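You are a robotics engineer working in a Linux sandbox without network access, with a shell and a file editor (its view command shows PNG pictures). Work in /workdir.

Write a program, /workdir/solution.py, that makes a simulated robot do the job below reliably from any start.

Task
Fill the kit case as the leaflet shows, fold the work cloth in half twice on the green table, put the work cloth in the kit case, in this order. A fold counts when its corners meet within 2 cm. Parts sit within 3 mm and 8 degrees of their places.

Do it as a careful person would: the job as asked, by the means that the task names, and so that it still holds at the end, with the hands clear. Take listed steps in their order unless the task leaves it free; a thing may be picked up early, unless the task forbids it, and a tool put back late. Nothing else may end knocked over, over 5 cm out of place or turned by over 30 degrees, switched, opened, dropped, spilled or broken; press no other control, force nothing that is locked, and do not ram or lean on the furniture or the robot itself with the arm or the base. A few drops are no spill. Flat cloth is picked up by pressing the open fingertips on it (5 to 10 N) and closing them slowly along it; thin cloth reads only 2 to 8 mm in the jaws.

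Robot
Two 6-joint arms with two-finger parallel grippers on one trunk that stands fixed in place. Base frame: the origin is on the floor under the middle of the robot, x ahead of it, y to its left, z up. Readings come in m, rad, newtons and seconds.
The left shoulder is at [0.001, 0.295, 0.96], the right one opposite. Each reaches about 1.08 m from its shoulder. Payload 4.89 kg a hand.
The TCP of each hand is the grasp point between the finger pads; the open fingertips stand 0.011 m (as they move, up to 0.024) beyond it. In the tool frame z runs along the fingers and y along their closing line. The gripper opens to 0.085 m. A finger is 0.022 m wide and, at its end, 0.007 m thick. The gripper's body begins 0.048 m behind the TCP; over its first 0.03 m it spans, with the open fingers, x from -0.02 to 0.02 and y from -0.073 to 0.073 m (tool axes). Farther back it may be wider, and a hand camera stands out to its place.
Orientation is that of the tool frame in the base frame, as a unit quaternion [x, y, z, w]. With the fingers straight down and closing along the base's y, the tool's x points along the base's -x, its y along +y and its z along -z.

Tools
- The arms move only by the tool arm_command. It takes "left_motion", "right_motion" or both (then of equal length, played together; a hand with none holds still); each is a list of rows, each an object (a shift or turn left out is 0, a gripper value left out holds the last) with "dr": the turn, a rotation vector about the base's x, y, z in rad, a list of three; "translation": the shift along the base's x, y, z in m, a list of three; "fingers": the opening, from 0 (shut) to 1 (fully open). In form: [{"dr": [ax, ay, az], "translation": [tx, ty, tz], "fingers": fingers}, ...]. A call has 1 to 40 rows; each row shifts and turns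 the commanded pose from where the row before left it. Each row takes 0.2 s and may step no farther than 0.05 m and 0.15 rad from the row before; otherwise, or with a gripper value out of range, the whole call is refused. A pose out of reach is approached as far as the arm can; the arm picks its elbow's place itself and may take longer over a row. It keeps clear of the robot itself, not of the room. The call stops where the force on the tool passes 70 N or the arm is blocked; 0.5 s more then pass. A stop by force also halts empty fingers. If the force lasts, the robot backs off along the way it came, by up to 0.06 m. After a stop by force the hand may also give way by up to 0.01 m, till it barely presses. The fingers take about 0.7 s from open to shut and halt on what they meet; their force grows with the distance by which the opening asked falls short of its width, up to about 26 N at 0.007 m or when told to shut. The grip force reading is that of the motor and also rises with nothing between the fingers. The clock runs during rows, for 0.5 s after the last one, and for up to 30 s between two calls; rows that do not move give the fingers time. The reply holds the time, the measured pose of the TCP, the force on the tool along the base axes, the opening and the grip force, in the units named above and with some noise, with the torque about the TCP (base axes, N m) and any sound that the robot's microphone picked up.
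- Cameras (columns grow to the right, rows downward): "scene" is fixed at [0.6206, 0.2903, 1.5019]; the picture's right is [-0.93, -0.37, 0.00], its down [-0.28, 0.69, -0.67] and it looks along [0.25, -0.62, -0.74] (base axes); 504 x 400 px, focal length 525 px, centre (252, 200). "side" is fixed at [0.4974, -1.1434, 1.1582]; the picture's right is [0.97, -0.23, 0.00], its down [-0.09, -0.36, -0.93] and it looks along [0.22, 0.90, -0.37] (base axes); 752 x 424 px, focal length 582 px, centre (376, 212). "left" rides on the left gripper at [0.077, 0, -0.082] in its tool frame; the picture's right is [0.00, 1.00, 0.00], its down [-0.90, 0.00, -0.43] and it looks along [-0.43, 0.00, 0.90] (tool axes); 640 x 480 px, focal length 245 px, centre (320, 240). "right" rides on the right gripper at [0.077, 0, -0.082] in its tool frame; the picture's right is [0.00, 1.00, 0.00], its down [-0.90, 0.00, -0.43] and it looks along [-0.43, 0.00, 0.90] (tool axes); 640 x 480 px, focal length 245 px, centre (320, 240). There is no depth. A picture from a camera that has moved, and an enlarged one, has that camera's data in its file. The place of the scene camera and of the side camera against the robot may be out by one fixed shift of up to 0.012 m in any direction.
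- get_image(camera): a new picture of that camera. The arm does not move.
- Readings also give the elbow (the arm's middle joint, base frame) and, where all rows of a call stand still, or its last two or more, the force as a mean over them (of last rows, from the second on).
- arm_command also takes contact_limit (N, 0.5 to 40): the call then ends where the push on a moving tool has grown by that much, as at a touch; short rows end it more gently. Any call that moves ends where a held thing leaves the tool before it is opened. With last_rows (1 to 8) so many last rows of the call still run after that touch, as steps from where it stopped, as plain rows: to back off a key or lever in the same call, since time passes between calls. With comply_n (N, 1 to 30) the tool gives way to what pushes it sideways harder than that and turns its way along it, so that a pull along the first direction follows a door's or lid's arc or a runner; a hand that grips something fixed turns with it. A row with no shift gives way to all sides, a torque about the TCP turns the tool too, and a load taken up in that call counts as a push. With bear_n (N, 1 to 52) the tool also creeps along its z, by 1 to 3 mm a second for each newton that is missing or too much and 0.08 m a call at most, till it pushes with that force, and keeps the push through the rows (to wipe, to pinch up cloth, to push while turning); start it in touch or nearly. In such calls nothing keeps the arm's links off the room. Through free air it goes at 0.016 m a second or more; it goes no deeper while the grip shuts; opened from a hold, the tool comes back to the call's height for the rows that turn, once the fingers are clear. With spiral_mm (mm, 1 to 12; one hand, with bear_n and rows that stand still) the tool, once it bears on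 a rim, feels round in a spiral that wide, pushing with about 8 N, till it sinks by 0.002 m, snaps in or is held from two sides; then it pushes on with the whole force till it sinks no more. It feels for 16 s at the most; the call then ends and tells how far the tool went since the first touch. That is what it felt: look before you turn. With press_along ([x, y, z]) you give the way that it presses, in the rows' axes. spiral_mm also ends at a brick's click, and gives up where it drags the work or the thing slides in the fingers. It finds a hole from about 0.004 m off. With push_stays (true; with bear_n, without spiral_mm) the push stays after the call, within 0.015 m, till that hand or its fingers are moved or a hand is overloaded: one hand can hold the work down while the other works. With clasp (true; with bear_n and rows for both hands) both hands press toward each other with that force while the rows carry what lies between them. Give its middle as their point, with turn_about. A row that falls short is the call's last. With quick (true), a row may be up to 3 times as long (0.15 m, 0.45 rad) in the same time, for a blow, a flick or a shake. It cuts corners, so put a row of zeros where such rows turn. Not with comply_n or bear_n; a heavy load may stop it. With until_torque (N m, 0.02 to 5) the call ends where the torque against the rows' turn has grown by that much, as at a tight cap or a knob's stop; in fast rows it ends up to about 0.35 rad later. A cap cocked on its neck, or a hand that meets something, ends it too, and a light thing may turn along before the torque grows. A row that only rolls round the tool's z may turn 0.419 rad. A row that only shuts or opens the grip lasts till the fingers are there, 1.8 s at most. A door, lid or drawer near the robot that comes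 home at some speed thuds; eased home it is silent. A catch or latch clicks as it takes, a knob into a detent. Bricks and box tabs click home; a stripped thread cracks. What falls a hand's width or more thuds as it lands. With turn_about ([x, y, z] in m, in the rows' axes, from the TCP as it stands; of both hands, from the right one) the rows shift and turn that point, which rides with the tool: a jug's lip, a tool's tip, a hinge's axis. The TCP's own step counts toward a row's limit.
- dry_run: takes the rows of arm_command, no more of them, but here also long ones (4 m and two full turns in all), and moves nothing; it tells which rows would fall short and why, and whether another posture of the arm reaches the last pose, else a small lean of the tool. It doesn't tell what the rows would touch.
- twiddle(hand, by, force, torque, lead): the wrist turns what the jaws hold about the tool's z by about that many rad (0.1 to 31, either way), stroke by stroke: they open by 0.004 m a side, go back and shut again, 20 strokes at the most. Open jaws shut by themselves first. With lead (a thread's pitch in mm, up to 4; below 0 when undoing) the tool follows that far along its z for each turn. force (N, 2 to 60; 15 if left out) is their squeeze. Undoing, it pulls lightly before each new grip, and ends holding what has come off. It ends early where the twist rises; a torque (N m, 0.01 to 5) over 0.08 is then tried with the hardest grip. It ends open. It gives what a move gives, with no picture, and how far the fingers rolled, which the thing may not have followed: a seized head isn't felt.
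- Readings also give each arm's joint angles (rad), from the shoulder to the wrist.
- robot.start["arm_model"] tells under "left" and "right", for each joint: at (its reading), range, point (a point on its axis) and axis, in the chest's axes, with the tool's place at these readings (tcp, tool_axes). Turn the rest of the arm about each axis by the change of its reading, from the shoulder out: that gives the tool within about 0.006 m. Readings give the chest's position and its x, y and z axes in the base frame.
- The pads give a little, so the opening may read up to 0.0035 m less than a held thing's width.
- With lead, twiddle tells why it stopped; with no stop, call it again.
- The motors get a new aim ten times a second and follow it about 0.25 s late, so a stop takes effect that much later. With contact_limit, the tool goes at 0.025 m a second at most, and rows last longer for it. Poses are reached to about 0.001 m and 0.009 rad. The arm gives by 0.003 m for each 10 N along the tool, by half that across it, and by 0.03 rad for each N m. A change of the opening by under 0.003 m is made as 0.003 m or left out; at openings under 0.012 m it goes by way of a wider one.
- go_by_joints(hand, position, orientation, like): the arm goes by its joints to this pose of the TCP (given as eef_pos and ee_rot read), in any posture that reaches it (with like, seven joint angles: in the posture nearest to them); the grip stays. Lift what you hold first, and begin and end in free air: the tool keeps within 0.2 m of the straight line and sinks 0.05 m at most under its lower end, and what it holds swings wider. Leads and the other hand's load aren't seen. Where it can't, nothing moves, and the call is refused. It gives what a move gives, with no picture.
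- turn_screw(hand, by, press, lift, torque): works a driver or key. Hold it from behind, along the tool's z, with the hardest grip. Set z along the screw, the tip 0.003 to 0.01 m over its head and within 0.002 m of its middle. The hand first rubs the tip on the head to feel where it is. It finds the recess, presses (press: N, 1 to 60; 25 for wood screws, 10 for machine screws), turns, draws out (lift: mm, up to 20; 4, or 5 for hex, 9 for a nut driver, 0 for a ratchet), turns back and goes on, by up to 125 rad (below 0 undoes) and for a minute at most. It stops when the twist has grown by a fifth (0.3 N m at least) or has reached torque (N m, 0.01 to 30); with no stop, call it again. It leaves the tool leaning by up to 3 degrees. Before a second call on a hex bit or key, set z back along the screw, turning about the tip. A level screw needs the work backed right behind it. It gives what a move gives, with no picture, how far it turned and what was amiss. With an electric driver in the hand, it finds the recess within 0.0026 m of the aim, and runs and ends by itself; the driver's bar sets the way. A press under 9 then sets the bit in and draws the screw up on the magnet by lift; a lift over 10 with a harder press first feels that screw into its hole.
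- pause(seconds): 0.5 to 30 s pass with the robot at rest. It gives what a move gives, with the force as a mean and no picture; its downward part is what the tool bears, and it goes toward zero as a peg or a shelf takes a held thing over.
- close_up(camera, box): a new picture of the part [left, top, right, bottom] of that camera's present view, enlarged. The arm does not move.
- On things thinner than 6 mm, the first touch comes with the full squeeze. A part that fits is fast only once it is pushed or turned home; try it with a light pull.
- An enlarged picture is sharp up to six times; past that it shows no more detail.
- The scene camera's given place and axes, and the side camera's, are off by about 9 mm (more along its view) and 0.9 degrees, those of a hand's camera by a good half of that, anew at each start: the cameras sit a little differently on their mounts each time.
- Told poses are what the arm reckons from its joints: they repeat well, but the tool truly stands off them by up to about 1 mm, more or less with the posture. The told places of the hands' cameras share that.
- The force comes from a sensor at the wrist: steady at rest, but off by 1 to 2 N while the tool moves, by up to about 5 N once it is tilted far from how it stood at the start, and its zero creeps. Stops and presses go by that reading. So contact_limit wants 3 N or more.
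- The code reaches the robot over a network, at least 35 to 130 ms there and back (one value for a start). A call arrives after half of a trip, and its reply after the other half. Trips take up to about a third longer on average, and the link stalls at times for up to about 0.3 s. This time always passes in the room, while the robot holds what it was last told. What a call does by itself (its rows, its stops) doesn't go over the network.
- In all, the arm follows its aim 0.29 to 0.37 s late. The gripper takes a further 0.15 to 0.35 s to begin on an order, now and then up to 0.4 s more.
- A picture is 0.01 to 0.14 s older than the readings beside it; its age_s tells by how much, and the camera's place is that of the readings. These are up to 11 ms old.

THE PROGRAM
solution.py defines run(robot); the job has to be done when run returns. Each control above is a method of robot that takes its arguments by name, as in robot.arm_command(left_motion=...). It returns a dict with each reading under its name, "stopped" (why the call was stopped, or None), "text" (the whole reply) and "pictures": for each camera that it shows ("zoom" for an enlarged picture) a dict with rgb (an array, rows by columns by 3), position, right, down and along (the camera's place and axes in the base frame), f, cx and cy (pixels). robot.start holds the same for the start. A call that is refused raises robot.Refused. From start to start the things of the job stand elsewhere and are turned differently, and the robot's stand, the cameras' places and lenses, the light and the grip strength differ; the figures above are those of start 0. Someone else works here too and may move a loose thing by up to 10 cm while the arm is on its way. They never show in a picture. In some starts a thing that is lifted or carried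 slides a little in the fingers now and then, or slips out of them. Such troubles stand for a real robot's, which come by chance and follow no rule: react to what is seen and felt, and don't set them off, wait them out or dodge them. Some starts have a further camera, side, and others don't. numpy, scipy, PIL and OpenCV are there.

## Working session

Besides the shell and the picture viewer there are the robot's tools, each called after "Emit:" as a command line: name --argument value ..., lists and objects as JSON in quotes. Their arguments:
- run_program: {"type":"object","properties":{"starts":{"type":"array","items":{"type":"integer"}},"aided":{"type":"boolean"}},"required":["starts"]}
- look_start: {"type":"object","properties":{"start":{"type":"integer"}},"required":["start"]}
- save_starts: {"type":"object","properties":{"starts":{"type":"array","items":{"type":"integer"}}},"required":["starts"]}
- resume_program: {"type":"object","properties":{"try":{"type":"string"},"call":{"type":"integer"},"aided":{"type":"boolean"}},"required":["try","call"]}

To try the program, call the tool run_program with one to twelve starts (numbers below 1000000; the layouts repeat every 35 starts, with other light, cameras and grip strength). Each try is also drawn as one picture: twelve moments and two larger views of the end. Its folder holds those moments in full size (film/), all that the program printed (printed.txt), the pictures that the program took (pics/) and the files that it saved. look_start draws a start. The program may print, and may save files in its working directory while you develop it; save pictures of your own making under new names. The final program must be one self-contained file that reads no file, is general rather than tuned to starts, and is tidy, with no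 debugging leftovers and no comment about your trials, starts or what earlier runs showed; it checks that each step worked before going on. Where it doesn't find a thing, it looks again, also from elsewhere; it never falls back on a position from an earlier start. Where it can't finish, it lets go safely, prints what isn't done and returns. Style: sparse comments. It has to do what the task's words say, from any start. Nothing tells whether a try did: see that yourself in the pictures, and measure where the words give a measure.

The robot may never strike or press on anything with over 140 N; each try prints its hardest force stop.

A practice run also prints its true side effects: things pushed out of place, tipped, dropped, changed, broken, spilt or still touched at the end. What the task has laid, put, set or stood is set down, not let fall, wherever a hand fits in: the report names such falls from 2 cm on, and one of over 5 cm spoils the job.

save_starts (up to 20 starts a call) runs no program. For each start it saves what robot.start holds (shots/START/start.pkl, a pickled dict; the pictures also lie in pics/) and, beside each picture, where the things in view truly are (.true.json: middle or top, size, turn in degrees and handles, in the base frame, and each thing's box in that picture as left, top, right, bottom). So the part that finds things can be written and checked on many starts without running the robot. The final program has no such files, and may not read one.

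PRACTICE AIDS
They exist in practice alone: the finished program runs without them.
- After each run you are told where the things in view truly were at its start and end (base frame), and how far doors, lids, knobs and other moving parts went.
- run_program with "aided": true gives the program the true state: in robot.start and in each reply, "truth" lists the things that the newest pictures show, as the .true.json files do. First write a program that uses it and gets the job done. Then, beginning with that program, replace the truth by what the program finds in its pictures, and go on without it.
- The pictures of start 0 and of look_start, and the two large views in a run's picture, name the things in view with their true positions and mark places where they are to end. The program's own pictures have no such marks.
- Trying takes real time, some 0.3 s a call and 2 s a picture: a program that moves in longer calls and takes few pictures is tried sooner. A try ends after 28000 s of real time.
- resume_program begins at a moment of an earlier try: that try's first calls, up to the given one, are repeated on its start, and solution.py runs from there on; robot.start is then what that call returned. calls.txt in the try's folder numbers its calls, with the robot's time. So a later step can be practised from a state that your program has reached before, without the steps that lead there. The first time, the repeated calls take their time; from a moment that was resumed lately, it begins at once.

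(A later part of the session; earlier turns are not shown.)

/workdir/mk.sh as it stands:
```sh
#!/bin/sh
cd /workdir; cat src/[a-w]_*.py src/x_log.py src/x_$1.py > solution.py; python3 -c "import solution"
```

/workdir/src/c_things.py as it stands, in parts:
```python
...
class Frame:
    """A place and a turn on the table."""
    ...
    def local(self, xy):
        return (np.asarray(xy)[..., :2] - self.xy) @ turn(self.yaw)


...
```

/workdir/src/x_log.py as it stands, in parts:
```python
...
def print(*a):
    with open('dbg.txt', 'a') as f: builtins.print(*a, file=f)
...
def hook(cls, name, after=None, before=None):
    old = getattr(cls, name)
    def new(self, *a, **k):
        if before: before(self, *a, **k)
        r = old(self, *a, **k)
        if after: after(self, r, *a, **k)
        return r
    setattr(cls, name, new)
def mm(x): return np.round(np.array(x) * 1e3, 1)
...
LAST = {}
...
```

```bash
cd /workdir; ./mk.sh cloth; cat mont.py m2.py an.py; cat dat.py | head -50
```

```text
import sys,glob
from PIL import Image,ImageDraw
def mont(files,out,cols=4,w=480):
    ims=[Image.open(f).convert('RGB') for f in files]
    h=int(w*0.75); rows=(len(ims)+cols-1)//cols
    W=Image.new('RGB',(cols*w,rows*h))
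    for i,(f,im) in enumerate(zip(files,ims)):
        s=min(w/im.width,h/im.height); im=im.resize((int(im.width*s),int(im.height*s)),Image.LANCZOS)
        ImageDraw.Draw(im).text((3,3),f.split('/')[-1][:-4],fill='yellow',font_size=16)
        W.paste(im,((i%cols)*w,(i//cols)*h))
    W.save(out)
if __name__=='__main__':
    d=glob.glob(f'runs/{sys.argv[1]}*')[0]
    fs=[f for f in sorted(glob.glob(d+'/pics/*.png')) if '/000_' not in f]
    a=sys.argv[2] if len(sys.argv)>2 else ':'
    fs=eval(f'fs[{a}]') if ':' in a else [fs[int(i)] for i in a.split(',')]
    mont(fs,'v/m.png',int(sys.argv[3]) if len(sys.argv)>3 else 4,int(sys.argv[4]) if len(sys.argv)>4 else 400)
    print(len(fs))
from mont import *
import os
r=sys.argv[1]; ns=sys.argv[2].split(','); idx=[int(i) for i in sys.argv[3].split(',')]
fs=[]
for n in ns:
    f=[f for f in sorted(glob.glob(f'runs/{r}_start{n}/pics/*.png')) if '/000_' not in f]
    fs+=[f[min(i,len(f)-1)] for i in idx]
mont(fs,'v/m.png',int(sys.argv[5]) if len(sys.argv)>5 else len(idx),int(sys.argv[4]) if len(sys.argv)>4 else 320)
import sys,glob,re
import numpy as np
def nums(s): return [float(x) for x in re.findall(r'-?\d+\.?\d*',s)]
for d in sorted(glob.glob(f'runs/{sys.argv[1]}_start*'),key=lambda d:int(d.split('start')[-1])):
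    t=open(d+'/dbg.txt').read(); blocks=re.split(r'\n(?=\w)',t); ok=0; spir=0; print('==',d)
    for b in blocks[1:]:
        L=b.split('\n'); keep=[]
        for l in L[1:]:
            n=nums(l); w=l.split()[0] if l.split() else ''
            if 'False' in l or (w=='held' and (max(map(abs,n[1:4]))>2.5 or n[4]>1)) or (w=='seat' and (abs(n[2])>2 or n[-1]>6)) or ('stop' in l and 'touch' not in l) or (w=='case' and max(map(abs,n[:2]))>6) or (w in('spot','confirm') and max(map(abs,n[-4:-1] if w=='spot' else n[:3]))>3) or (w=='sits' and (n[3]<0.5 or max(map(abs,n[:2]))>2)) or (w=='spot' and n[0]>0.03): keep.append(re.sub(r' +',' ',l.strip()).replace('. ',' ').replace('[ ','[')[:130])
            spir+='went since' in l
        if keep or not L[0].endswith(']'): print(' ',L[0],'|',' | '.join(keep))
        else: ok+=1
    print('  plain:',ok,'spirals',spir)
import pickle,glob,numpy as np,cv2
from PIL import Image,ImageDraw
D={}
for d in sorted(glob.glob('/workdir/runs/02[78]_start*')):
    n=int(d.split('start')[-1]); x=pickle.load(open(d+'/log.pkl','rb')); x['v']={l['tag']:l for l in x['log']}; D[n]=x
def sheet(ims,cols=4,w=480,out='/workdir/v/m.png',labels=None,h=None):
    h=h or int(w*0.75); rows=(len(ims)+cols-1)//cols; W=Image.new('RGB',(cols*w,rows*h))
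    for i,a in enumerate(ims):
        a=np.asarray(a)
        if a.dtype==bool: a=a.astype(np.uint8)*255
        im=Image.fromarray(np.ascontiguousarray(a.astype(np.uint8))).convert('RGB'); s=min(w/im.width,h/im.height); im=im.resize((int(im.width*s),int(im.height*s)),Image.LANCZOS)
        if labels: ImageDraw.Draw(im).text((3,3),str(labels[i]),fill='yellow',font_size=16)
        W.paste(im,((i%cols)*w,(i//cols)*h))
    W.save(out)
```

Emit:
run_program --starts '[3]' --aided true

```text
start 3: the program ran to its end; ended at 192 s after 91 calls; force stops 0; side effects: none; picture: runs/038_start3/film.png
truly, at the start (base frame, m): kit case middle [0.789, -0.151, 0.755], turned -95.0 degrees; amber bead tube middle [0.804, 0.019, 0.772], turned -90.0 degrees; rose kit spool middle [0.74, 0.019, 0.766], turned -90.0 degrees; mint kit spool middle [0.804, 0.085, 0.766], turned -90.0 degrees; blue bead tube middle [0.74, 0.085, 0.772], turned -90.0 degrees; clasp tin middle [0.668, 0.021, 0.759], turned -90.0 degrees; needle case middle [0.862, 0.019, 0.77], turned -90.0 degrees; glue stick middle [0.862, 0.085, 0.775], turned -90.0 degrees; wax block middle [0.668, 0.088, 0.76], turned 0.0 degrees; work cloth middle [0.748, -0.417, 0.741], its own corners [[0.607, -0.289, 0.741], [0.619, -0.549, 0.741], [0.881, -0.54, 0.741], [0.869, -0.28, 0.741]], 100% lying open; green table top [0.9, 0.005, 0.74], turned -90.0 degrees; kit case top [0.853, -0.157, 0.746], turned -95.0 degrees; goods tray middle [0.758, 0.052, 0.746], turned -90.0 degrees; calculator middle [0.45, -0.73, 0.81], turned 174.0 degrees; rubber stamp middle [0.48, -0.85, 0.839], turned -172.0 degrees; teal t-shirt middle [0.758, 0.367, 0.762], its own corners (two of the hem,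 then the upper outer ends) [[0.706, 0.36, 0.745], [0.725, 0.368, 0.742], [0.795, 0.309, 0.741], [0.673, 0.445, 0.741]], the middle of its top edge [0.805, 0.411, 0.742], 23% lying open
truly, at the end (base frame, m): kit case middle [0.789, -0.151, 0.755], turned -95.0 degrees; amber bead tube middle [0.804, 0.019, 0.772], turned -90.0 degrees; rose kit spool middle [0.74, 0.019, 0.766], turned -90.0 degrees; mint kit spool middle [0.804, 0.085, 0.766], turned -90.0 degrees; blue bead tube middle [0.74, 0.085, 0.772], turned -90.0 degrees; clasp tin middle [0.668, 0.021, 0.759], turned -90.0 degrees; needle case middle [0.862, 0.019, 0.77], turned -90.0 degrees; glue stick middle [0.862, 0.085, 0.775], turned -90.0 degrees; wax block middle [0.668, 0.088, 0.76], turned 0.0 degrees; work cloth middle [0.858, -0.169, 0.752], its own corners [[0.783, -0.231, 0.747], [0.799, -0.224, 0.748], [0.798, -0.219, 0.747], [0.791, -0.227, 0.752]], 28% lying open; green table top [0.9, 0.005, 0.74], turned -90.0 degrees; kit case top [0.853, -0.157, 0.746], turned -95.0 degrees; kit leaflet middle [1.1, 0.018, 0.873], turned -95.0 degrees; goods tray middle [0.758, 0.052, 0.746], turned -90.0 degrees; teal t-shirt middle [0.758, 0.367, 0.762], its own corners (two of the hem, then the upper outer ends) [[0.706, 0.36, 0.745], [0.725, 0.368, 0.742], [0.795, 0.309, 0.741], [0.673, 0.445, 0.741]], the middle of its top edge [0.805, 0.411, 0.742], 23% lying open
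```

```bash
cd /workdir; cat runs/038_start3/dbg.txt; python3 mont.py 038 '7:' 4 400
```

```text
mount [ 2.  -4.4 14.2] case [ 0.7903 -0.151 ] -5.5
   case True [ 0.2 -0.8] -0.08
fold 0.26 [24]
   see [27] [ 0.745 -0.414] 1.9 size [259.1 256.8] area 660 True pred [0.  0.8] -0.1
   truth pairs [260, 260, 262, 262, 367, 372] [[-133, 130, 1], [-130, -131, 1], [132, -130, 1], [129, 130, 1]]
   stance [ 0.705 -0.424] 0 lean 25 0 0.055 edges [ 0.57  -0.597]
   [29] stop: touch [0.2 0.6 2.7] 
   see [34] [ 0.705 -0.424] 0.4 size [259. 257.] area 659 False pred [-0.   0.5] 0.4
   truth pairs [260, 260, 263, 263, 368, 372] [[-133, 131, 1], [-130, -129, 1], [133, -129, 1], [130, 131, 1]]
   follow True [ 0.705 -0.423] 0.3
   truth pairs [260, 260, 263, 263, 368, 372] [[-134, 130, 1], [-130, -130, 1], [133, -130, 1], [129, 130, 1]]
   [37] stop: touch [ 0.  -0.2  0.1] 
   [38] stop: touch [0.2 0.1 1.1] 
   pinch [39] None [(1.9, 7.5, 5.6), (1.9, 8.5, 1.3)]
fold 0.13 [44]
   see [47] [ 0.669 -0.426] 88.7 size [259.6 128.9] area 330 True pred [-16.   -3.3] -1.7
   truth pairs [3, 5, 259, 259, 260, 260] [[133, -66, 1], [-127, -64, 1], [-127, -66, 3], [132, -61, 3]]
   [49] stop: touch [ 0.3 -0.4  1.5] 
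   see [54] [ 0.724 -0.416] 1.9 size [256.6 129.7] area 330 True pred [-0.8  2.3] 1.9
   truth pairs [3, 5, 259, 259, 260, 260] [[133, -66, 1], [-127, -65, 1], [-128, -67, 3], [132, -62, 3]]
   stance [ 0.705 -0.359] 0 lean 25 0 0.055 edges [ 0.57  -0.597]
   [56] stop: touch [-0.1 -0.2  0.1] 
   see [61] [ 0.704 -0.355] 0.9 size [254.  130.1] area 327 True pred [-1.  4.] 0.9
   truth pairs [3, 5, 259, 259, 261, 261] [[133, -66, 1], [-128, -64, 1], [-128, -66, 3], [131, -62, 3]]
   follow True [ 0.704 -0.356] 0.9
   truth pairs [3, 5, 259, 259, 261, 261] [[133, -65, 1], [-128, -63, 1], [-128, -65, 3], [131, -61, 3]]
   [64] stop: touch [ 0.3  0.2 -0.5] 
   [65] stop: touch [0.3 0.3 1.4] 
   pinch [66] None [(6.4, 8.8, 6.6), (5.6, 8.6, 3.7)]
stow [71]
   see [74] [ 0.66  -0.369] 88.5 size [129.5 126.5] area 174 True pred [-23.8 -12.8] -2.5
   truth pairs [7, 10, 13, 14, 20, 21] [[-65, -64, 1], [-45, -59, 1], [-49, -53, 1], [-56, -64, 5]]
   [76] stop: touch [-0.4 -0.2  2.5] 
   see [81] [ 0.834 -0.365] -4.5 size [127.9 129.6] area 176 True pred [0.2 2.5] 1.1
   truth pairs [7, 9, 12, 15, 19, 20] [[-67, -66, 1], [-48, -61, 1], [-51, -55, 1], [-59, -66, 5]]
   [83] stop: touch [-0.2 -0.4  0.7] 
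   pinch [84] None [(8.3, 7.7, 3.8)]
   [86] stop: touch [0.6 0.3 0.9] 
   end pairs [5, 9, 10, 12, 17, 19] [[-10, -6, 7], [6, 1, 8], [5, 6, 7], [-2, -2, 12]]
9
```

View /workdir/runs/038_start3/film.png

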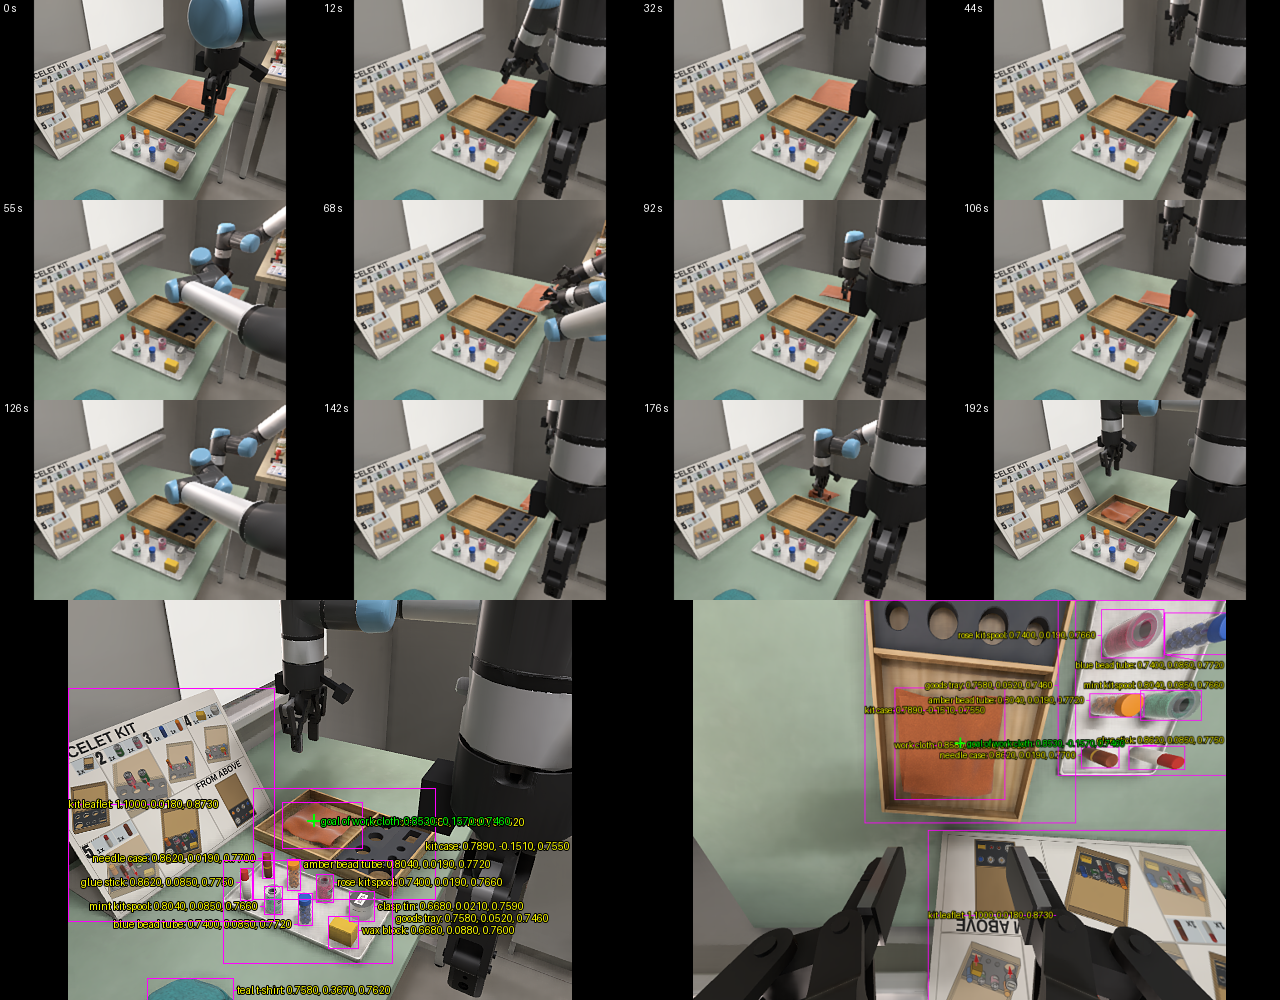

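View /workdir/v/m.png

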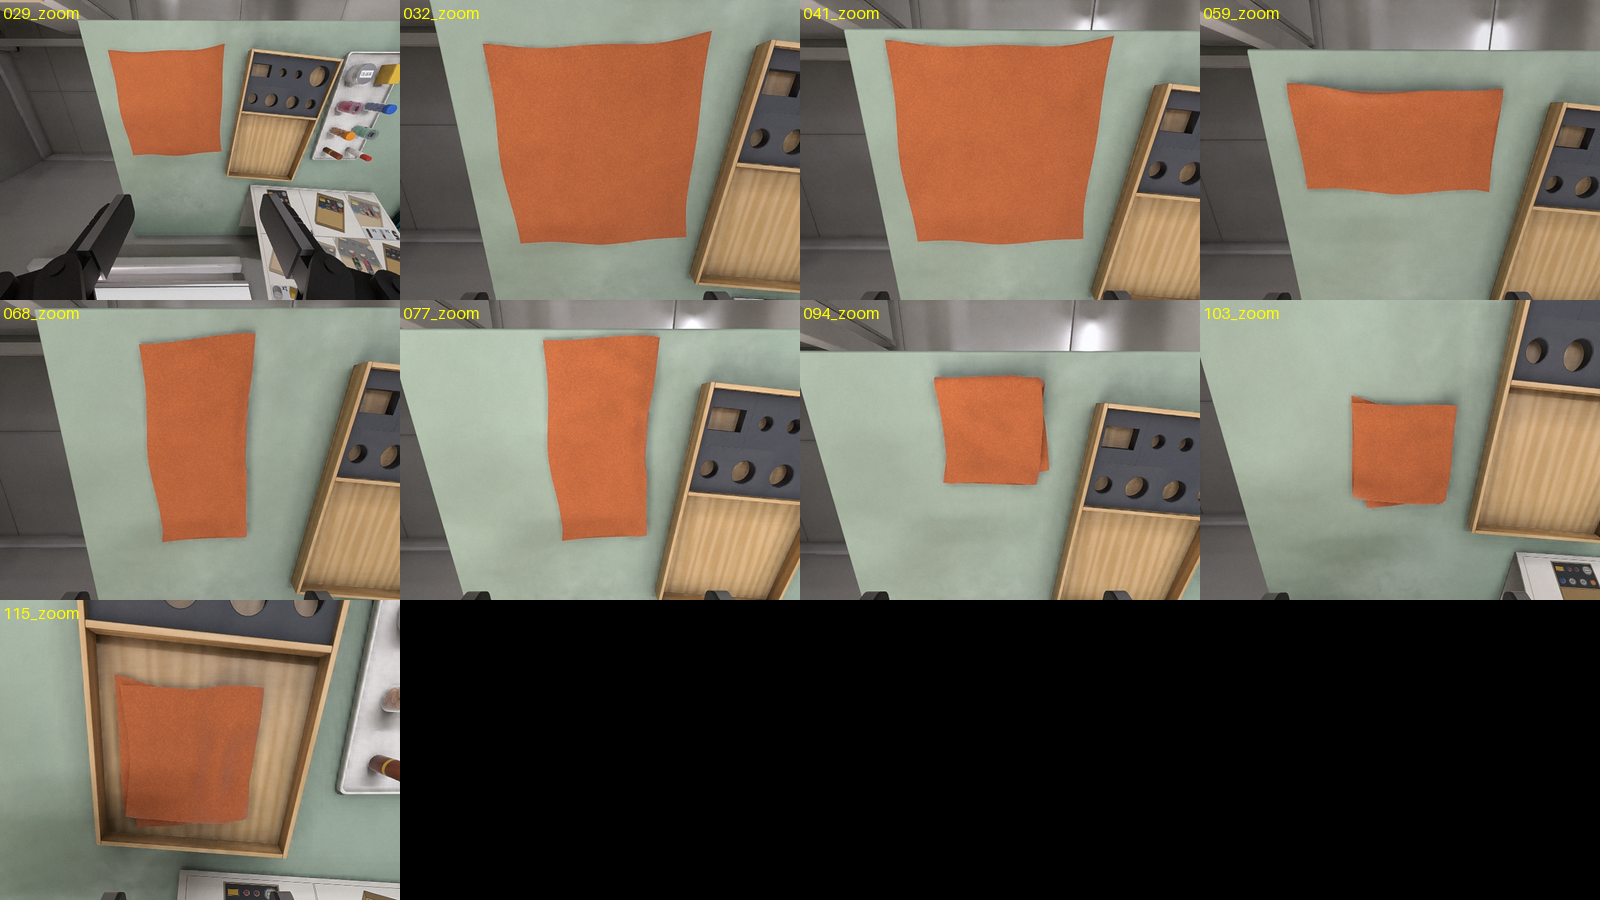

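```bash
cd /workdir; python3 - <<'E'
import re
s=open('src/x_log.py').read()
s+='''def C3():
    t = SPY.T.get('work cloth'); return np.array(t['own_corners'])
def fold_before(s, h, *a):
    if len(h) == 2:
        LAST['C'] = C3(); LAST['F'] = Frame(s.cloth.xy, s.cloth.yaw); L = LAST['F'].local(LAST['C'])
        LAST['off'] = L
def fold_after(s, r, *a, **k):
    if 'C' not in LAST: return
    F = LAST['F']; B = F.local(LAST.pop('C')); A = F.local(C3()); far = B[:, 0] > 0
    P = C3(); d = np.linalg.norm(P[:, None] - P, axis=2)
    if np.ptp(B[:, 1]) > 0.2:
        e = [A[far & (B[:, 1] * k > 0)][0] - A[~far & (B[:, 1] * k > 0)][0] for k in (1, -1)]
        print('RES fold1 L', mm(e[0]).round(), 'R', mm(e[1]).round(), 'mid', mm(B.mean(0)).round(), 'ends', mm(A.mean(0)).round(), 'size', mm(r.size).round(), round(r.area * 1e4))
    else:
        print('RES fold2', mm(A[far].mean(0) - A[~far].mean(0)).round(), 'max', mm(d.max()).round(), 'mid', mm(B.mean(0)).round(), 'sk', mm(B[far].mean(0) - B[~far].mean(0)).round(), 'ends', mm(A.mean(0)).round(), 'size', mm(r.size).round(), round(r.area * 1e4))
hook(Folder, 'pinch', None, fold_before)
hook(Folder, 'see', fold_after)
'''
open('src/x_log.py','w').write(s)
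E
cat > fa.py <<'E'
import sys,glob,re
for d in sorted(glob.glob(f'runs/{sys.argv[1]}_start*'),key=lambda d:int(d.split('start')[-1])):
    print('==',d)
    for l in open(d+'/dbg.txt'):
        w=l.split()[0] if l.split() else ''
        if w in('RES','TROUBLE','pinch','stance','end','NOTE') or 'stop:' in l and 'touch' not in l or 'follow False' in l:
            if w=='end': l=l.split(']')[0]
            if w=='stance': l=l.split('edges')[0]
            print('  ',re.sub(r' +',' ',l.strip()).replace('. ',' ').replace('[ ','[').replace('.]',']').replace('RES ','')[:170])
E
./mk.sh cloth
```

```text
(no output)
```

Emit:
run_program --starts '[2,4,5,1,0,8]' --aided true

```text
start 2: the program ran to its end; ended at 200 s after 91 calls; force stops 0; side effects: none; picture: runs/039_start2/film.png
truly, at the start (base frame, m): kit case middle [0.787, -0.156, 0.755], turned -85.0 degrees; amber bead tube middle [0.833, 0.022, 0.772], turned -89.0 degrees; rose kit spool middle [0.769, 0.02, 0.766], turned -89.0 degrees; mint kit spool middle [0.831, 0.088, 0.766], turned -89.0 degrees; blue bead tube middle [0.767, 0.086, 0.772], turned -89.0 degrees; clasp tin middle [0.697, 0.019, 0.759], turned -89.0 degrees; needle case middle [0.891, 0.023, 0.77], turned -89.0 degrees; glue stick middle [0.889, 0.089, 0.775], turned -89.0 degrees; wax block middle [0.695, 0.086, 0.76], turned 1.0 degrees; work cloth middle [0.732, -0.448, 0.741], its own corners [[0.61, -0.301, 0.741], [0.586, -0.56, 0.741], [0.847, -0.588, 0.741], [0.872, -0.329, 0.741]], 100% lying open; green table top [0.9, 0.005, 0.74], turned -90.0 degrees; kit case top [0.851, -0.15, 0.746], turned -85.0 degrees; goods tray middle [0.786, 0.053, 0.746], turned -89.0 degrees; calculator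 middle [0.45, -0.73, 0.81], turned 174.0 degrees; teal t-shirt middle [0.757, 0.367, 0.762], its own corners (two of the hem, then the upper outer ends) [[0.706, 0.36, 0.745], [0.725, 0.369, 0.742], [0.795, 0.31, 0.741], [0.673, 0.445, 0.741]], the middle of its top edge [0.805, 0.411, 0.742], 23% lying open
truly, at the end (base frame, m): kit case middle [0.787, -0.156, 0.755], turned -85.0 degrees; amber bead tube middle [0.833, 0.022, 0.772], turned -89.0 degrees; rose kit spool middle [0.769, 0.02, 0.766], turned -89.0 degrees; mint kit spool middle [0.831, 0.088, 0.766], turned -89.0 degrees; blue bead tube middle [0.767, 0.086, 0.772], turned -89.0 degrees; clasp tin middle [0.697, 0.019, 0.759], turned -89.0 degrees; needle case middle [0.891, 0.023, 0.77], turned -89.0 degrees; glue stick middle [0.889, 0.089, 0.775], turned -89.0 degrees; wax block middle [0.695, 0.086, 0.76], turned 1.0 degrees; work cloth middle [0.849, -0.175, 0.754], its own corners [[0.802, -0.241, 0.752], [0.813, -0.233, 0.75], [0.816, -0.245, 0.777], [0.807, -0.228, 0.756]], 25% lying open; green table top [0.9, 0.005, 0.74], turned -90.0 degrees; kit case top [0.851, -0.15, 0.746], turned -85.0 degrees; kit leaflet middle [1.077, -0.095, 0.873], turned -93.0 degrees; goods tray middle [0.786, 0.053, 0.746], turned -89.0 degrees; teal t-shirt middle [0.757, 0.367, 0.762], its own corners (two of the hem, then the upper outer ends) [[0.706, 0.36, 0.745], [0.725, 0.369, 0.742], [0.795, 0.31, 0.741], [0.673, 0.445, 0.741]], the middle of its top edge [0.805, 0.411, 0.742], 23% lying open

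start 4: the program ran to its end; ended at 191 s after 91 calls; force stops 0; side effects: none; picture: runs/039_start4/film.png
truly, at the start (base frame, m): kit case middle [0.748, -0.143, 0.755], turned -92.0 degrees; amber bead tube middle [0.801, 0.017, 0.772], turned -90.0 degrees; rose kit spool middle [0.737, 0.017, 0.766], turned -90.0 degrees; mint kit spool middle [0.801, 0.083, 0.766], turned -90.0 degrees; blue bead tube middle [0.737, 0.083, 0.772], turned -90.0 degrees; clasp tin middle [0.665, 0.018, 0.759], turned -90.0 degrees; needle case middle [0.859, 0.017, 0.77], turned -90.0 degrees; glue stick middle [0.859, 0.083, 0.775], turned -90.0 degrees; wax block middle [0.665, 0.085, 0.76], turned 0.0 degrees; work cloth middle [0.775, -0.455, 0.741], its own corners [[0.651, -0.31, 0.741], [0.631, -0.569, 0.741], [0.892, -0.593, 0.741], [0.913, -0.334, 0.741]], 100% lying open; green table top [0.9, 0.005, 0.74], turned -90.0 degrees; kit case top [0.812, -0.145, 0.746], turned -92.0 degrees; goods tray middle [0.755, 0.05, 0.746], turned -90.0 degrees; calculator middle [0.45, -0.73, 0.81], turned 174.0 degrees; teal t-shirt middle [0.757, 0.367, 0.762], its own corners (two of the hem, then the upper outer ends) [[0.706, 0.36, 0.745], [0.725, 0.369, 0.742], [0.795, 0.31, 0.741], [0.673, 0.445, 0.741]], the middle of its top edge [0.805, 0.411, 0.742], 23% lying open
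truly, at the end (base frame, m): kit case middle [0.748, -0.143, 0.755], turned -92.0 degrees; amber bead tube middle [0.801, 0.017, 0.772], turned -90.0 degrees; rose kit spool middle [0.737, 0.017, 0.766], turned -90.0 degrees; mint kit spool middle [0.801, 0.083, 0.766], turned -90.0 degrees; blue bead tube middle [0.737, 0.083, 0.772], turned -90.0 degrees; clasp tin middle [0.665, 0.018, 0.759], turned -90.0 degrees; needle case middle [0.859, 0.017, 0.77], turned -90.0 degrees; glue stick middle [0.859, 0.083, 0.775], turned -90.0 degrees; wax block middle [0.665, 0.085, 0.76], turned 0.0 degrees; work cloth middle [0.81, -0.141, 0.752], its own corners [[0.748, -0.208, 0.75], [0.751, -0.204, 0.749], [0.754, -0.202, 0.747], [0.751, -0.2, 0.752]], 25% lying open; green table top [0.9, 0.005, 0.74], turned -90.0 degrees; kit case top [0.812, -0.145, 0.746], turned -92.0 degrees; kit leaflet middle [1.064, -0.139, 0.873], turned -94.0 degrees; goods tray middle [0.755, 0.05, 0.746], turned -90.0 degrees; teal t-shirt middle [0.757, 0.367, 0.762], its own corners (two of the hem, then the upper outer ends) [[0.706, 0.36, 0.745], [0.725, 0.369, 0.742], [0.795, 0.31, 0.741], [0.673, 0.445, 0.741]], the middle of its top edge [0.805, 0.411, 0.742], 23% lying open

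start 5: the program ran to its end; ended at 192 s after 91 calls; force stops 0; side effects: none; picture: runs/039_start5/film.png
truly, at the start (base frame, m): kit case middle [0.75, -0.205, 0.755], turned -95.0 degrees; amber bead tube middle [0.787, -0.031, 0.772], turned -91.0 degrees; rose kit spool middle [0.723, -0.029, 0.766], turned -91.0 degrees; mint kit spool middle [0.788, 0.035, 0.766], turned -91.0 degrees; blue bead tube middle [0.724, 0.037, 0.772], turned -91.0 degrees; clasp tin middle [0.651, -0.027, 0.759], turned -91.0 degrees; needle case middle [0.845, -0.031, 0.77], turned -91.0 degrees; glue stick middle [0.846, 0.035, 0.775], turned -91.0 degrees; wax block middle [0.652, 0.04, 0.76], turned -1.0 degrees; work cloth middle [0.825, -0.493, 0.741], its own corners [[0.713, -0.338, 0.741], [0.672, -0.595, 0.741], [0.93, -0.64, 0.741], [0.972, -0.384, 0.741]], 100% lying open; green table top [0.9, -0.045, 0.74], turned -90.0 degrees; kit case top [0.814, -0.211, 0.746], turned -95.0 degrees; goods tray middle [0.742, 0.003, 0.746], turned -91.0 degrees; teal t-shirt middle [0.757, 0.317, 0.762], its own corners (two of the hem, then the upper outer ends) [[0.706, 0.31, 0.745], [0.725, 0.319, 0.742], [0.795, 0.26, 0.741], [0.673, 0.395, 0.741]], the middle of its top edge [0.805, 0.361, 0.742], 23% lying open
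truly, at the end (base frame, m): kit case middle [0.75, -0.205, 0.755], turned -95.0 degrees; amber bead tube middle [0.787, -0.031, 0.772], turned -91.0 degrees; rose kit spool middle [0.723, -0.029, 0.766], turned -91.0 degrees; mint kit spool middle [0.788, 0.035, 0.766], turned -91.0 degrees; blue bead tube middle [0.724, 0.037, 0.772], turned -91.0 degrees; clasp tin middle [0.651, -0.027, 0.759], turned -91.0 degrees; needle case middle [0.845, -0.031, 0.77], turned -91.0 degrees; glue stick middle [0.846, 0.035, 0.775], turned -91.0 degrees; wax block middle [0.652, 0.04, 0.76], turned -1.0 degrees; work cloth middle [0.812, -0.207, 0.751], its own corners [[0.752, -0.268, 0.749], [0.735, -0.256, 0.748], [0.735, -0.253, 0.747], [0.751, -0.261, 0.753]], 27% lying open; green table top [0.9, -0.045, 0.74], turned -90.0 degrees; kit case top [0.814, -0.211, 0.746], turned -95.0 degrees; kit leaflet middle [1.094, -0.177, 0.873], turned -93.0 degrees; goods tray middle [0.742, 0.003, 0.746], turned -91.0 degrees; teal t-shirt middle [0.757, 0.317, 0.762], its own corners (two of the hem, then the upper outer ends) [[0.706, 0.31, 0.745], [0.725, 0.319, 0.742], [0.795, 0.26, 0.741], [0.673, 0.395, 0.741]], the middle of its top edge [0.805, 0.361, 0.742], 23% lying open

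start 1: the program ran to its end; ended at 202 s after 91 calls; force stops 0; side effects: none; picture: runs/039_start1/film.png
truly, at the start (base frame, m): kit case middle [0.78, -0.268, 0.755], turned -96.0 degrees; amber bead tube middle [0.797, -0.079, 0.772], turned -85.0 degrees; rose kit spool middle [0.733, -0.084, 0.766], turned -85.0 degrees; mint kit spool middle [0.791, -0.013, 0.766], turned -85.0 degrees; blue bead tube middle [0.728, -0.018, 0.772], turned -85.0 degrees; clasp tin middle [0.661, -0.089, 0.759], turned -85.0 degrees; needle case middle [0.855, -0.074, 0.77], turned -85.0 degrees; glue stick middle [0.849, -0.008, 0.775], turned -85.0 degrees; wax block middle [0.656, -0.022, 0.76], turned 5.0 degrees; work cloth middle [0.752, -0.542, 0.741], its own corners [[0.64, -0.387, 0.741], [0.598, -0.644, 0.741], [0.857, -0.69, 0.741], [0.898, -0.433, 0.741]], 100% lying open; green table top [0.9, -0.095, 0.74], turned -90.0 degrees; kit case top [0.844, -0.275, 0.746], turned -96.0 degrees; goods tray middle [0.748, -0.05, 0.746], turned -85.0 degrees; teal t-shirt middle [0.757, 0.267, 0.762], its own corners (two of the hem, then the upper outer ends) [[0.706, 0.26, 0.745], [0.725, 0.269, 0.742], [0.795, 0.21, 0.741], [0.673, 0.345, 0.741]], the middle of its top edge [0.805, 0.311, 0.742], 23% lying open
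truly, at the end (base frame, m): kit case middle [0.78, -0.268, 0.755], turned -96.0 degrees; amber bead tube middle [0.797, -0.079, 0.772], turned -85.0 degrees; rose kit spool middle [0.733, -0.084, 0.766], turned -85.0 degrees; mint kit spool middle [0.791, -0.013, 0.766], turned -85.0 degrees; blue bead tube middle [0.728, -0.018, 0.772], turned -85.0 degrees; clasp tin middle [0.661, -0.089, 0.759], turned -85.0 degrees; needle case middle [0.855, -0.074, 0.77], turned -85.0 degrees; glue stick middle [0.849, -0.008, 0.775], turned -85.0 degrees; wax block middle [0.656, -0.022, 0.76], turned 5.0 degrees; work cloth middle [0.848, -0.289, 0.753], its own corners [[0.774, -0.346, 0.749], [0.784, -0.345, 0.747], [0.782, -0.337, 0.747], [0.782, -0.341, 0.751]], 25% lying open; green table top [0.9, -0.095, 0.74], turned -90.0 degrees; kit case top [0.844, -0.275, 0.746], turned -96.0 degrees; kit leaflet middle [1.122, -0.22, 0.873], turned -90.0 degrees; goods tray middle [0.748, -0.05, 0.746], turned -85.0 degrees; teal t-shirt middle [0.757, 0.267, 0.762], its own corners (two of the hem, then the upper outer ends) [[0.706, 0.26, 0.745], [0.725, 0.269, 0.742], [0.795, 0.21, 0.741], [0.673, 0.345, 0.741]], the middle of its top edge [0.805, 0.311, 0.742], 23% lying open

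start 0: the program ran to its end; ended at 206 s after 91 calls; force stops 0; side effects: none; picture: runs/039_start0/film.png
truly, at the start (base frame, m): kit case middle [0.79, -0.303, 0.755], turned -85.0 degrees; amber bead tube middle [0.814, -0.135, 0.772], turned -90.0 degrees; rose kit spool middle [0.75, -0.135, 0.766], turned -90.0 degrees; mint kit spool middle [0.815, -0.069, 0.766], turned -90.0 degrees; blue bead tube middle [0.751, -0.069, 0.772], turned -90.0 degrees; clasp tin middle [0.678, -0.133, 0.759], turned -90.0 degrees; needle case middle [0.872, -0.135, 0.77], turned -90.0 degrees; glue stick middle [0.873, -0.069, 0.775], turned -90.0 degrees; wax block middle [0.679, -0.066, 0.76], turned 0.0 degrees; work cloth middle [0.831, -0.6, 0.741], its own corners [[0.685, -0.477, 0.741], [0.706, -0.736, 0.741], [0.968, -0.719, 0.741], [0.947, -0.46, 0.741]], 100% lying open; green table top [0.9, -0.145, 0.74], turned -90.0 degrees; kit case top [0.854, -0.297, 0.746], turned -85.0 degrees; teal t-shirt middle [0.757, 0.217, 0.762], its own corners (two of the hem, then the upper outer ends) [[0.706, 0.21, 0.745], [0.725, 0.219, 0.742], [0.795, 0.16, 0.741], [0.673, 0.295, 0.741]], the middle of its top edge [0.805, 0.261, 0.742], 23% lying open; goods tray middle [0.769, -0.102, 0.746], turned -90.0 degrees
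truly, at the end (base frame, m): kit case middle [0.79, -0.303, 0.755], turned -85.0 degrees; amber bead tube middle [0.814, -0.135, 0.772], turned -90.0 degrees; rose kit spool middle [0.75, -0.135, 0.766], turned -90.0 degrees; mint kit spool middle [0.815, -0.069, 0.766], turned -90.0 degrees; blue bead tube middle [0.751, -0.069, 0.772], turned -90.0 degrees; clasp tin middle [0.678, -0.133, 0.759], turned -90.0 degrees; needle case middle [0.872, -0.135, 0.77], turned -90.0 degrees; glue stick middle [0.873, -0.069, 0.775], turned -90.0 degrees; wax block middle [0.679, -0.066, 0.76], turned 0.0 degrees; work cloth middle [0.854, -0.285, 0.757], its own corners [[0.793, -0.346, 0.75], [0.796, -0.344, 0.748], [0.799, -0.34, 0.747], [0.8, -0.337, 0.752]], 20% lying open; green table top [0.9, -0.145, 0.74], turned -90.0 degrees; kit case top [0.854, -0.297, 0.746], turned -85.0 degrees; kit leaflet middle [1.09, -0.18, 0.873], turned -91.0 degrees; goods tray middle [0.769, -0.102, 0.746], turned -90.0 degrees; teal t-shirt middle [0.757, 0.217, 0.762], its own corners (two of the hem, then the upper outer ends) [[0.706, 0.21, 0.745], [0.725, 0.219, 0.742], [0.795, 0.16, 0.741], [0.673, 0.295, 0.741]], the middle of its top edge [0.805, 0.261, 0.742], 23% lying open

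start 8: the program ran to its end; ended at 195 s after 91 calls; force stops 0; side effects: none; picture: runs/039_start8/film.png
truly, at the start (base frame, m): kit case middle [0.783, -0.14, 0.755], turned -90.0 degrees; amber bead tube middle [0.79, 0.021, 0.772], turned -88.0 degrees; rose kit spool middle [0.726, 0.018, 0.766], turned -88.0 degrees; mint kit spool middle [0.787, 0.086, 0.766], turned -88.0 degrees; blue bead tube middle [0.723, 0.084, 0.772], turned -88.0 degrees; clasp tin middle [0.654, 0.016, 0.759], turned -88.0 degrees; needle case middle [0.848, 0.023, 0.77], turned -88.0 degrees; glue stick middle [0.845, 0.089, 0.775], turned -88.0 degrees; wax block middle [0.651, 0.083, 0.76], turned 2.0 degrees; work cloth middle [0.837, -0.445, 0.741], its own corners [[0.689, -0.324, 0.741], [0.714, -0.583, 0.741], [0.975, -0.562, 0.741], [0.951, -0.303, 0.741]], 100% lying open; green table top [0.9, 0.005, 0.74], turned -90.0 degrees; kit case top [0.847, -0.14, 0.746], turned -90.0 degrees; goods tray middle [0.742, 0.052, 0.746], turned -88.0 degrees; teal t-shirt middle [0.757, 0.367, 0.762], its own corners (two of the hem, then the upper outer ends) [[0.706, 0.36, 0.745], [0.725, 0.369, 0.742], [0.795, 0.31, 0.741], [0.673, 0.445, 0.741]], the middle of its top edge [0.805, 0.411, 0.742], 23% lying open; calculator middle [0.45, -0.73, 0.81], turned 174.0 degrees
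truly, at the end (base frame, m): kit case middle [0.783, -0.14, 0.755], turned -90.0 degrees; amber bead tube middle [0.79, 0.021, 0.772], turned -88.0 degrees; rose kit spool middle [0.726, 0.018, 0.766], turned -88.0 degrees; mint kit spool middle [0.787, 0.086, 0.766], turned -88.0 degrees; blue bead tube middle [0.723, 0.084, 0.772], turned -88.0 degrees; clasp tin middle [0.654, 0.016, 0.759], turned -88.0 degrees; needle case middle [0.848, 0.023, 0.77], turned -88.0 degrees; glue stick middle [0.845, 0.089, 0.775], turned -88.0 degrees; wax block middle [0.651, 0.083, 0.76], turned 2.0 degrees; work cloth middle [0.85, -0.132, 0.753], its own corners [[0.779, -0.2, 0.747], [0.799, -0.187, 0.748], [0.797, -0.185, 0.747], [0.786, -0.192, 0.75]], 27% lying open; green table top [0.9, 0.005, 0.74], turned -90.0 degrees; kit case top [0.847, -0.14, 0.746], turned -90.0 degrees; kit leaflet middle [1.075, 0.0, 0.873], turned -91.0 degrees; goods tray middle [0.742, 0.052, 0.746], turned -88.0 degrees; teal t-shirt middle [0.757, 0.367, 0.762], its own corners (two of the hem, then the upper outer ends) [[0.706, 0.36, 0.745], [0.725, 0.369, 0.742], [0.795, 0.31, 0.741], [0.673, 0.445, 0.741]], the middle of its top edge [0.805, 0.411, 0.742], 23% lying open
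```

```bash
cd /workdir; python3 fa.py 039
```

```text
== runs/039_start0
   stance [0.608 -0.561] 5 lean 40 10 0.1
   pinch [39] None [(2.5, 7.0, 7.5), (2.5, 6.9, 1.3)]
   fold1 L [-8 -0] R [0 2] mid [39 -4] ends [72 -2] size [260 114] 294
   stance [0.603 -0.497] 5 lean 40 10 0.105
   pinch [66] None [(6.7, 9.1, 9.8), (5.5, 8.2, 3.1)]
   fold2 [8 3] max 13.0 mid [36 -68] sk [193 10] ends [62 -68] size [130 103] 132
   pinch [84] None [(6.5, 9.0, 3.0)]
   end pairs [4, 5, 6, 9, 9, 12
== runs/039_start1
   stance [0.643 -0.512] 0 lean 35 0 0.065
   pinch [39] None [(1.9, 7.5, 6.9), (1.9, 6.4, 1.4)]
   fold1 L [-4 0] R [4 1] mid [21 -0] ends [38 -2] size [260 112] 296
   stance [0.643 -0.447] 0 lean 35 0 0.065
   pinch [66] None [(6.8, 8.8, 8.3), (4.0, 9.0, 4.3)]
   fold2 [5 -7] max 14.0 mid [19 -65] sk [226 1] ends [22 -72] size [129 100] 130
   pinch [84] None [(6.8, 8.1, 4.2)]
   end pairs [6, 6, 8, 10, 10, 12
== runs/039_start2
   stance [0.712 -0.43 ] 6 lean 25 0 0.055
   pinch [39] None [(2.0, 7.2, 4.8), (2.0, 6.7, 1.3)]
   fold1 L [-7 0] R [1 1] mid [-0 1] ends [28 0] size [257 128] 328
   stance [0.706 -0.366] 6 lean 25 0 0.055
   pinch [66] None [(6.0, 10.0, 6.3), (6.5, 8.0, 3.6)]
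   fold2 [9 -1] max 20.0 mid [3 -63] sk [259 -1] ends [12 -67] size [130 131] 173
   pinch [84] None [(8.8, 8.8, 3.5)]
   end pairs [10, 14, 14, 28, 29, 30
== runs/039_start4
   stance [0.703 -0.427] 0 lean 25 0 0.055
   pinch [39] None [(2.0, 6.5, 6.0), (2.0, 8.1, 1.3)]
   fold1 L [-5 -1] R [2 -1] mid [0 0] ends [29 -1] size [258 129] 329
   stance [0.703 -0.362] 0 lean 25 0 0.055
   pinch [66] None [(8.0, 8.0, 6.8), (4.4, 10.5, 3.9)]
   fold2 [8 -2] max 12.0 mid [2 -64] sk [260 0] ends [15 -63] size [132 123] 166
   pinch [84] None [(8.8, 9.7, 3.9)]
   end pairs [4, 5, 5, 6, 9, 9
== runs/039_start5
   stance [0.679 -0.451] -5 lean 30 0 0.055
   pinch [39] None [(2.1, 7.2, 5.9), (2.1, 6.2, 1.1)]
   fold1 L [0 -1] R [4 -1] mid [1 -1] ends [27 -2] size [262 126] 329
   stance [0.684 -0.386] -5 lean 30 0 0.055
   pinch [66] None [(6.6, 8.3, 7.0), (10.9, 9.2, 3.4)]
   fold2 [18 22] max 41.0 mid [2 -65] sk [260 -2] ends [17 -63] size [136 118] 179
   pinch [84] None [(9.5, 9.8, 3.7)]
   end pairs [3, 8, 17, 19, 21, 23
== runs/039_start8
   stance [0.705 -0.42 ] 0 lean 25 0 0.055
   pinch [39] None [(1.9, 7.0, 5.5), (1.9, 6.4, 1.5)]
   fold1 L [-4 0] R [3 -0] mid [-1 -0] ends [27 -1] size [260 128] 330
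   stance [0.705 -0.355] 0 lean 25 0 0.055
   pinch [66] None [(4.8, 9.8, 6.5), (4.1, 9.0, 4.1)]
   fold2 [6 -22] max 28.0 mid [2 -64] sk [260 -1] ends [14 -68] size [131 128] 180
   pinch [84] None [(8.1, 9.5, 4.5)]
   end pairs [3, 11, 13, 14, 23, 24
```

```bash
cd /workdir; ls old; cat f0.py | head -120
```

```text
e1.py
e10.py
e11.py
e12.py
e13.py
e14.py
e15.py
e16.py
e17.py
e18.py
e2.py
e3.py
e4.py
e5.py
e6.py
e7.py
e8.py
e9.py
Z=0.741
def Rz(a): return R.from_rotvec([0,0,a])
def ori(t,th,yaw=0): return Rz(yaw)*R.from_rotvec([0,-np.radians(th),0])*tool(np.pi/2,-np.radians(t))
def side(th,yaw=0): return Rz(yaw)*R.from_rotvec([np.radians(th),0,0])*DOWN
class Res(Two):
    def __init__(s,robot):
        Bot.__init__(s,robot); s.cams={}; s.n=-1; s.pic('side'); s.T=truth(s.last); s.pic('scene'); s.T.update(truth(s.last)); s.c0=np.array(s.T['work cloth']['centre']); s.see('start')
def slide(b,g,yaw,way):
    b.tipmove([([g[0],g[1],0.80],tool(yaw)),([g[0],g[1],0.745],tool(yaw))],fingers=1)
    b.tipmove([([g[0],g[1],0.72],tool(yaw))],contact_limit=3.5)
    rows=[{'fingers':1}]*2
    for g2,yaw2 in way:
        d=(np.array(g2)-g)*[1,1,0]; n=int(np.ceil(max(np.linalg.norm(d)/0.015,abs(yaw2-yaw)/0.08,1)))
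        rows+=[{'translation':(d/n).tolist(),'dr':[0,0,(yaw2-yaw)/n]}]*n; g,yaw=np.array(g2),yaw2
    b.rows(rows,bear_n=4)
    p,r=b.pose(); b.move(p+[0,0,0.06],r)
def limits(T):
    edge=T['green table_top']['top'][0]-0.33
    k=T['kit case']; a=np.radians(k['yaw']+90); ky=min((Rz(a).apply([x,-0.1,0])+k['centre'])[1] for x in(-0.16,0.04))
    return edge,ky
def twofold(b,gl,gr,t,tr,w,xs,force=8,the=50,dz=0.022,shut=0):
    robot=b.r
    if b.pose('left')[0][1]>0:
        b.both([(([0.45,0.0,1.0],ori(t/2,0,-np.pi/2)),(gr+[0,-0.05,0.15],ori(tr/2,0,-0.7))),((gl+[-0.05,0.05,0.2],ori(t,0,-0.5)),(gr+[0,-0.03,0.12],ori(tr,0)))],fl=0.5,fr=0.5)
    f=w/0.085; ll=0.011*np.sin(np.radians(t)); lr=0.011*np.sin(np.radians(-tr)); gl=gl-[0,0.011*np.cos(np.radians(t)),0]
    if tr: gr=gr+[0,0.011*np.cos(np.radians(tr)),0]
    b.both([((gl+[0,0.01,0.08],ori(t,0)),(gr+[0,0,0.08],ori(tr,0))),((gl+[0,0,0.012+ll],ori(t,0)),(gr+[0,0,0.012+lr],ori(tr,0)))],fl=f,fr=f,tag='over'); print(gl,gr)
    b.tipmove([(gl-[0,0,0.01],ori(t,0))],contact_limit=3.5,hand='left'); b.tipmove([(gr-[0,0,0.01],ori(tr,0))],contact_limit=3.5)
    rows=[{'fingers':f}]*3+[{'fingers':float(x)} for x in np.linspace(f,shut/0.085,9)[1:]]+[{"fingers":shut/0.085}]*4
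    b.st=robot.arm_command(left_motion=rows,right_motion=rows,bear_n=force,press_along=[0,0,-1]); print(b.st['left_width'],b.st['right_width'],b.st['left_contact_force'],b.st['right_contact_force'])
    b.see('pr',half=0.25)
    L0,R0=b.tip('left'),b.tip()
    def go(pts,**kw):
        b.both([((np.array([x,L0[1],z+L0[2]]),ori(t,th)),(np.array([x,R0[1]+0.001,z+R0[2]]),ori(tr,th))) for x,z,th in pts],**kw)
    x0=R0[0]
    go([(x0,0.06,10),(xs-0.01,0.14,35),(xs,0.13,40)],step=0.02); b.see('hang',half=0.25)
    go([(xs-0.01,0.105,40),(xs-0.06,0.08,45),(xs-0.11,0.045,the),(xs-0.14,dz,the)],step=0.012,tag='down'); b.see('down',half=0.25)
    n=R.from_rotvec([0,-np.radians(the),0]).apply([1,0,0])
    f=[{'fingers':0.1*(i+1),'translation':(n*0.003).tolist()} for i in range(4)]+[{'fingers':0.4}]*2
    b.st=robot.arm_command(left_motion=f,right_motion=f)
    go([(xs-0.17,0.04,the-5),(xs-0.18,0.10,30),(xs-0.17,0.15,20)],step=0.015); b.see('rel',half=0.25)
    ym=(L0[1]+R0[1])/2
    b.both([(([0.5,-0.1,1.0],ori(t/2,0,-0.5)),([xs-0.07,R0[1],0.9],ori(0,0,-0.7))),(([0.45,0.2,1.0],DOWN),([xs-0.07,ym,0.9],DOWN))],fr=1,fl=1); b.pic('right',[140,80,500,350])
def lay(b,end,yaw,floor,dz=0.022,th=50,extra=0.03):
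    v=np.array([-np.sin(yaw),np.cos(yaw),0]); e=np.array([end[0],end[1],floor])
    def go(pts,**kw): b.tipmove([(e+v*d+[0,0,z],side(t,yaw)) for d,z,t in pts],**kw)
    go([(0.11+extra,0.17,20)],step=0.025); go([(0.11+extra,0.13,40)],step=0.012); b.see('hang')
    go([(0.10+extra,0.105,40),(0.08,0.08,45),(0.03,0.045,th),(0,dz,th)],step=0.012); b.see('down')
    n=side(th,yaw).apply([0,1,0])
    b.rows([{'fingers':0.1*(i+1),'translation':(n*0.003).tolist()} for i in range(4)]+[{'fingers':0.4}]*2)
    go([(-0.025,dz+0.03,th),(-0.025,0.15,10)],step=0.015); b.see('rel')
def carry(b,edge,th=42,dy=0):
    K=np.array(truth(b.last)['work cloth']['corners']); print(K.tolist()); K=K[np.argsort(K[:,0])[:2]]; y=K[:,1].mean()+dy
    rot=lambda t:R.from_rotvec([0,-np.radians(t),0])*tool(-np.pi/2)
    n=R.from_rotvec([0,-np.radians(th),0]).apply([1,0,0]); w=0.06
    low=np.array([edge-0.007,y,Z+0.006])
    b.tipmove([([edge-0.03,y,0.86],rot(20)),(low+[-0.045,0,0.03]+n*w/2,rot(th-8)),(low+[-0.04,0,-0.03]+n*w/2,rot(th-3))],fingers=w/0.085,tag='pre')
    b.tipmove([(low+[-0.012,0,-0.028]+n*w/2,rot(th)),(low+n*w/2,rot(th))],step=0.01); b.see('under')
    b.rows([{'fingers':float(f),'translation':(-n*(w-0.008)/2/8).tolist()} for f in np.linspace(w,0,9)[1:]/0.085]+[{'fingers':0}]*3,tag='shut'); b.see('shut')
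    p=b.tip()
    b.tipmove([(p+[0.01,0,0.05],rot(th-10)),(p+[0.06,0,0.13],rot(0)),(p+[0.08,0,0.2],rot(0))],step=0.015,tag='up'); b.see('up',half=0.3)
    k=b.T['kit case_top']; yaw=np.radians(k['yaw']+90); v=np.array([-np.sin(yaw),np.cos(yaw),0]); b.c0=np.array(k['top'])
    b.tipmove([(np.array([0.78,p[1],0.95]),tool(0)),(b.c0+v*0.06+[0,0,0.2],side(10,yaw))],step=0.025)
    lay(b,b.c0-v*0.055,yaw,0.747,dz=0.03,th=45,extra=0.0)
    b.move([b.c0[0],b.c0[1],0.92],DOWN,fingers=1); b.pic('right',[170,100,470,325])
def draw(b,w=0.04,h=0.052,lean=25,shift=1):
    edge,ky=limits(b.T); k=b.T['kit case_top']; yaw=np.radians(k['yaw']+90); v=np.array([-np.sin(yaw),np.cos(yaw),0]); bay=np.array(k['top'])*[1,1,0]+[0,0,Z]
    K=np.array(truth(b.last)['work cloth']['corners']); c=K.mean(0); K=K[np.argsort(K[:,0])]; e=unit((K[2:].mean(0)-K[:2].mean(0))*[1,1,0]); y0=np.arctan2(e[1],e[0])
    to=bay-v*(0.1+0.045+0.065); mid=np.array([edge+0.14,to[1],Z])
    slide(b,c,y0+np.pi/2,[(mid,y0+np.pi/2),(to,yaw)]); b.c0=to
    b.move([to[0],to[1],0.9],DOWN); b.see('slid'); K=np.array(truth(b.last)['work cloth']['corners']); K=K[np.argsort(K[:,1])[2:]]
    g=K.mean(0)-v*(w/2-0.006)
    b.pinch(g,tool(yaw),w,shift=-v*(w/2-0.005)*shift,n=10); b.see('pinch'); p=b.tip(); d0=(p-bay)@v; u=np.array([v[1],-v[0],0]); ox=(p-bay)@u
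    b.c0=bay-v*0.07
    def go(pts,**kw): b.tipmove([(bay+u*ox+v*d+[0,0,z],side(-t,yaw)) for d,z,t in pts],**kw)
    go([(d0+0.015,h*0.6,lean/2),(-0.125,h,lean)],step=0.012); b.see('lift')
    go([(-0.08,h,lean),(-0.04,h-0.012,lean)],step=0.012); b.see('over')
    b.c0=bay
    go([(0.02,0.03,lean),(0.052,0.022,lean)],step=0.012,tag='end'); b.see('in')
    b.rows([{'fingers':0.1*(i+1)} for i in range(4)]+[{'fingers':0.4}]*2)
    go([(0.06,0.06,lean),(0.06,0.12,0)],step=0.015); b.see('rel')
    b.move([bay[0],bay[1],0.92],DOWN,fingers=1); b.pic('right',[170,100,470,325])
```

```bash
cd /workdir; python3 m2.py 039 5,8,2,4 11,12,13,14,15 320
```

```text
(no output)
```

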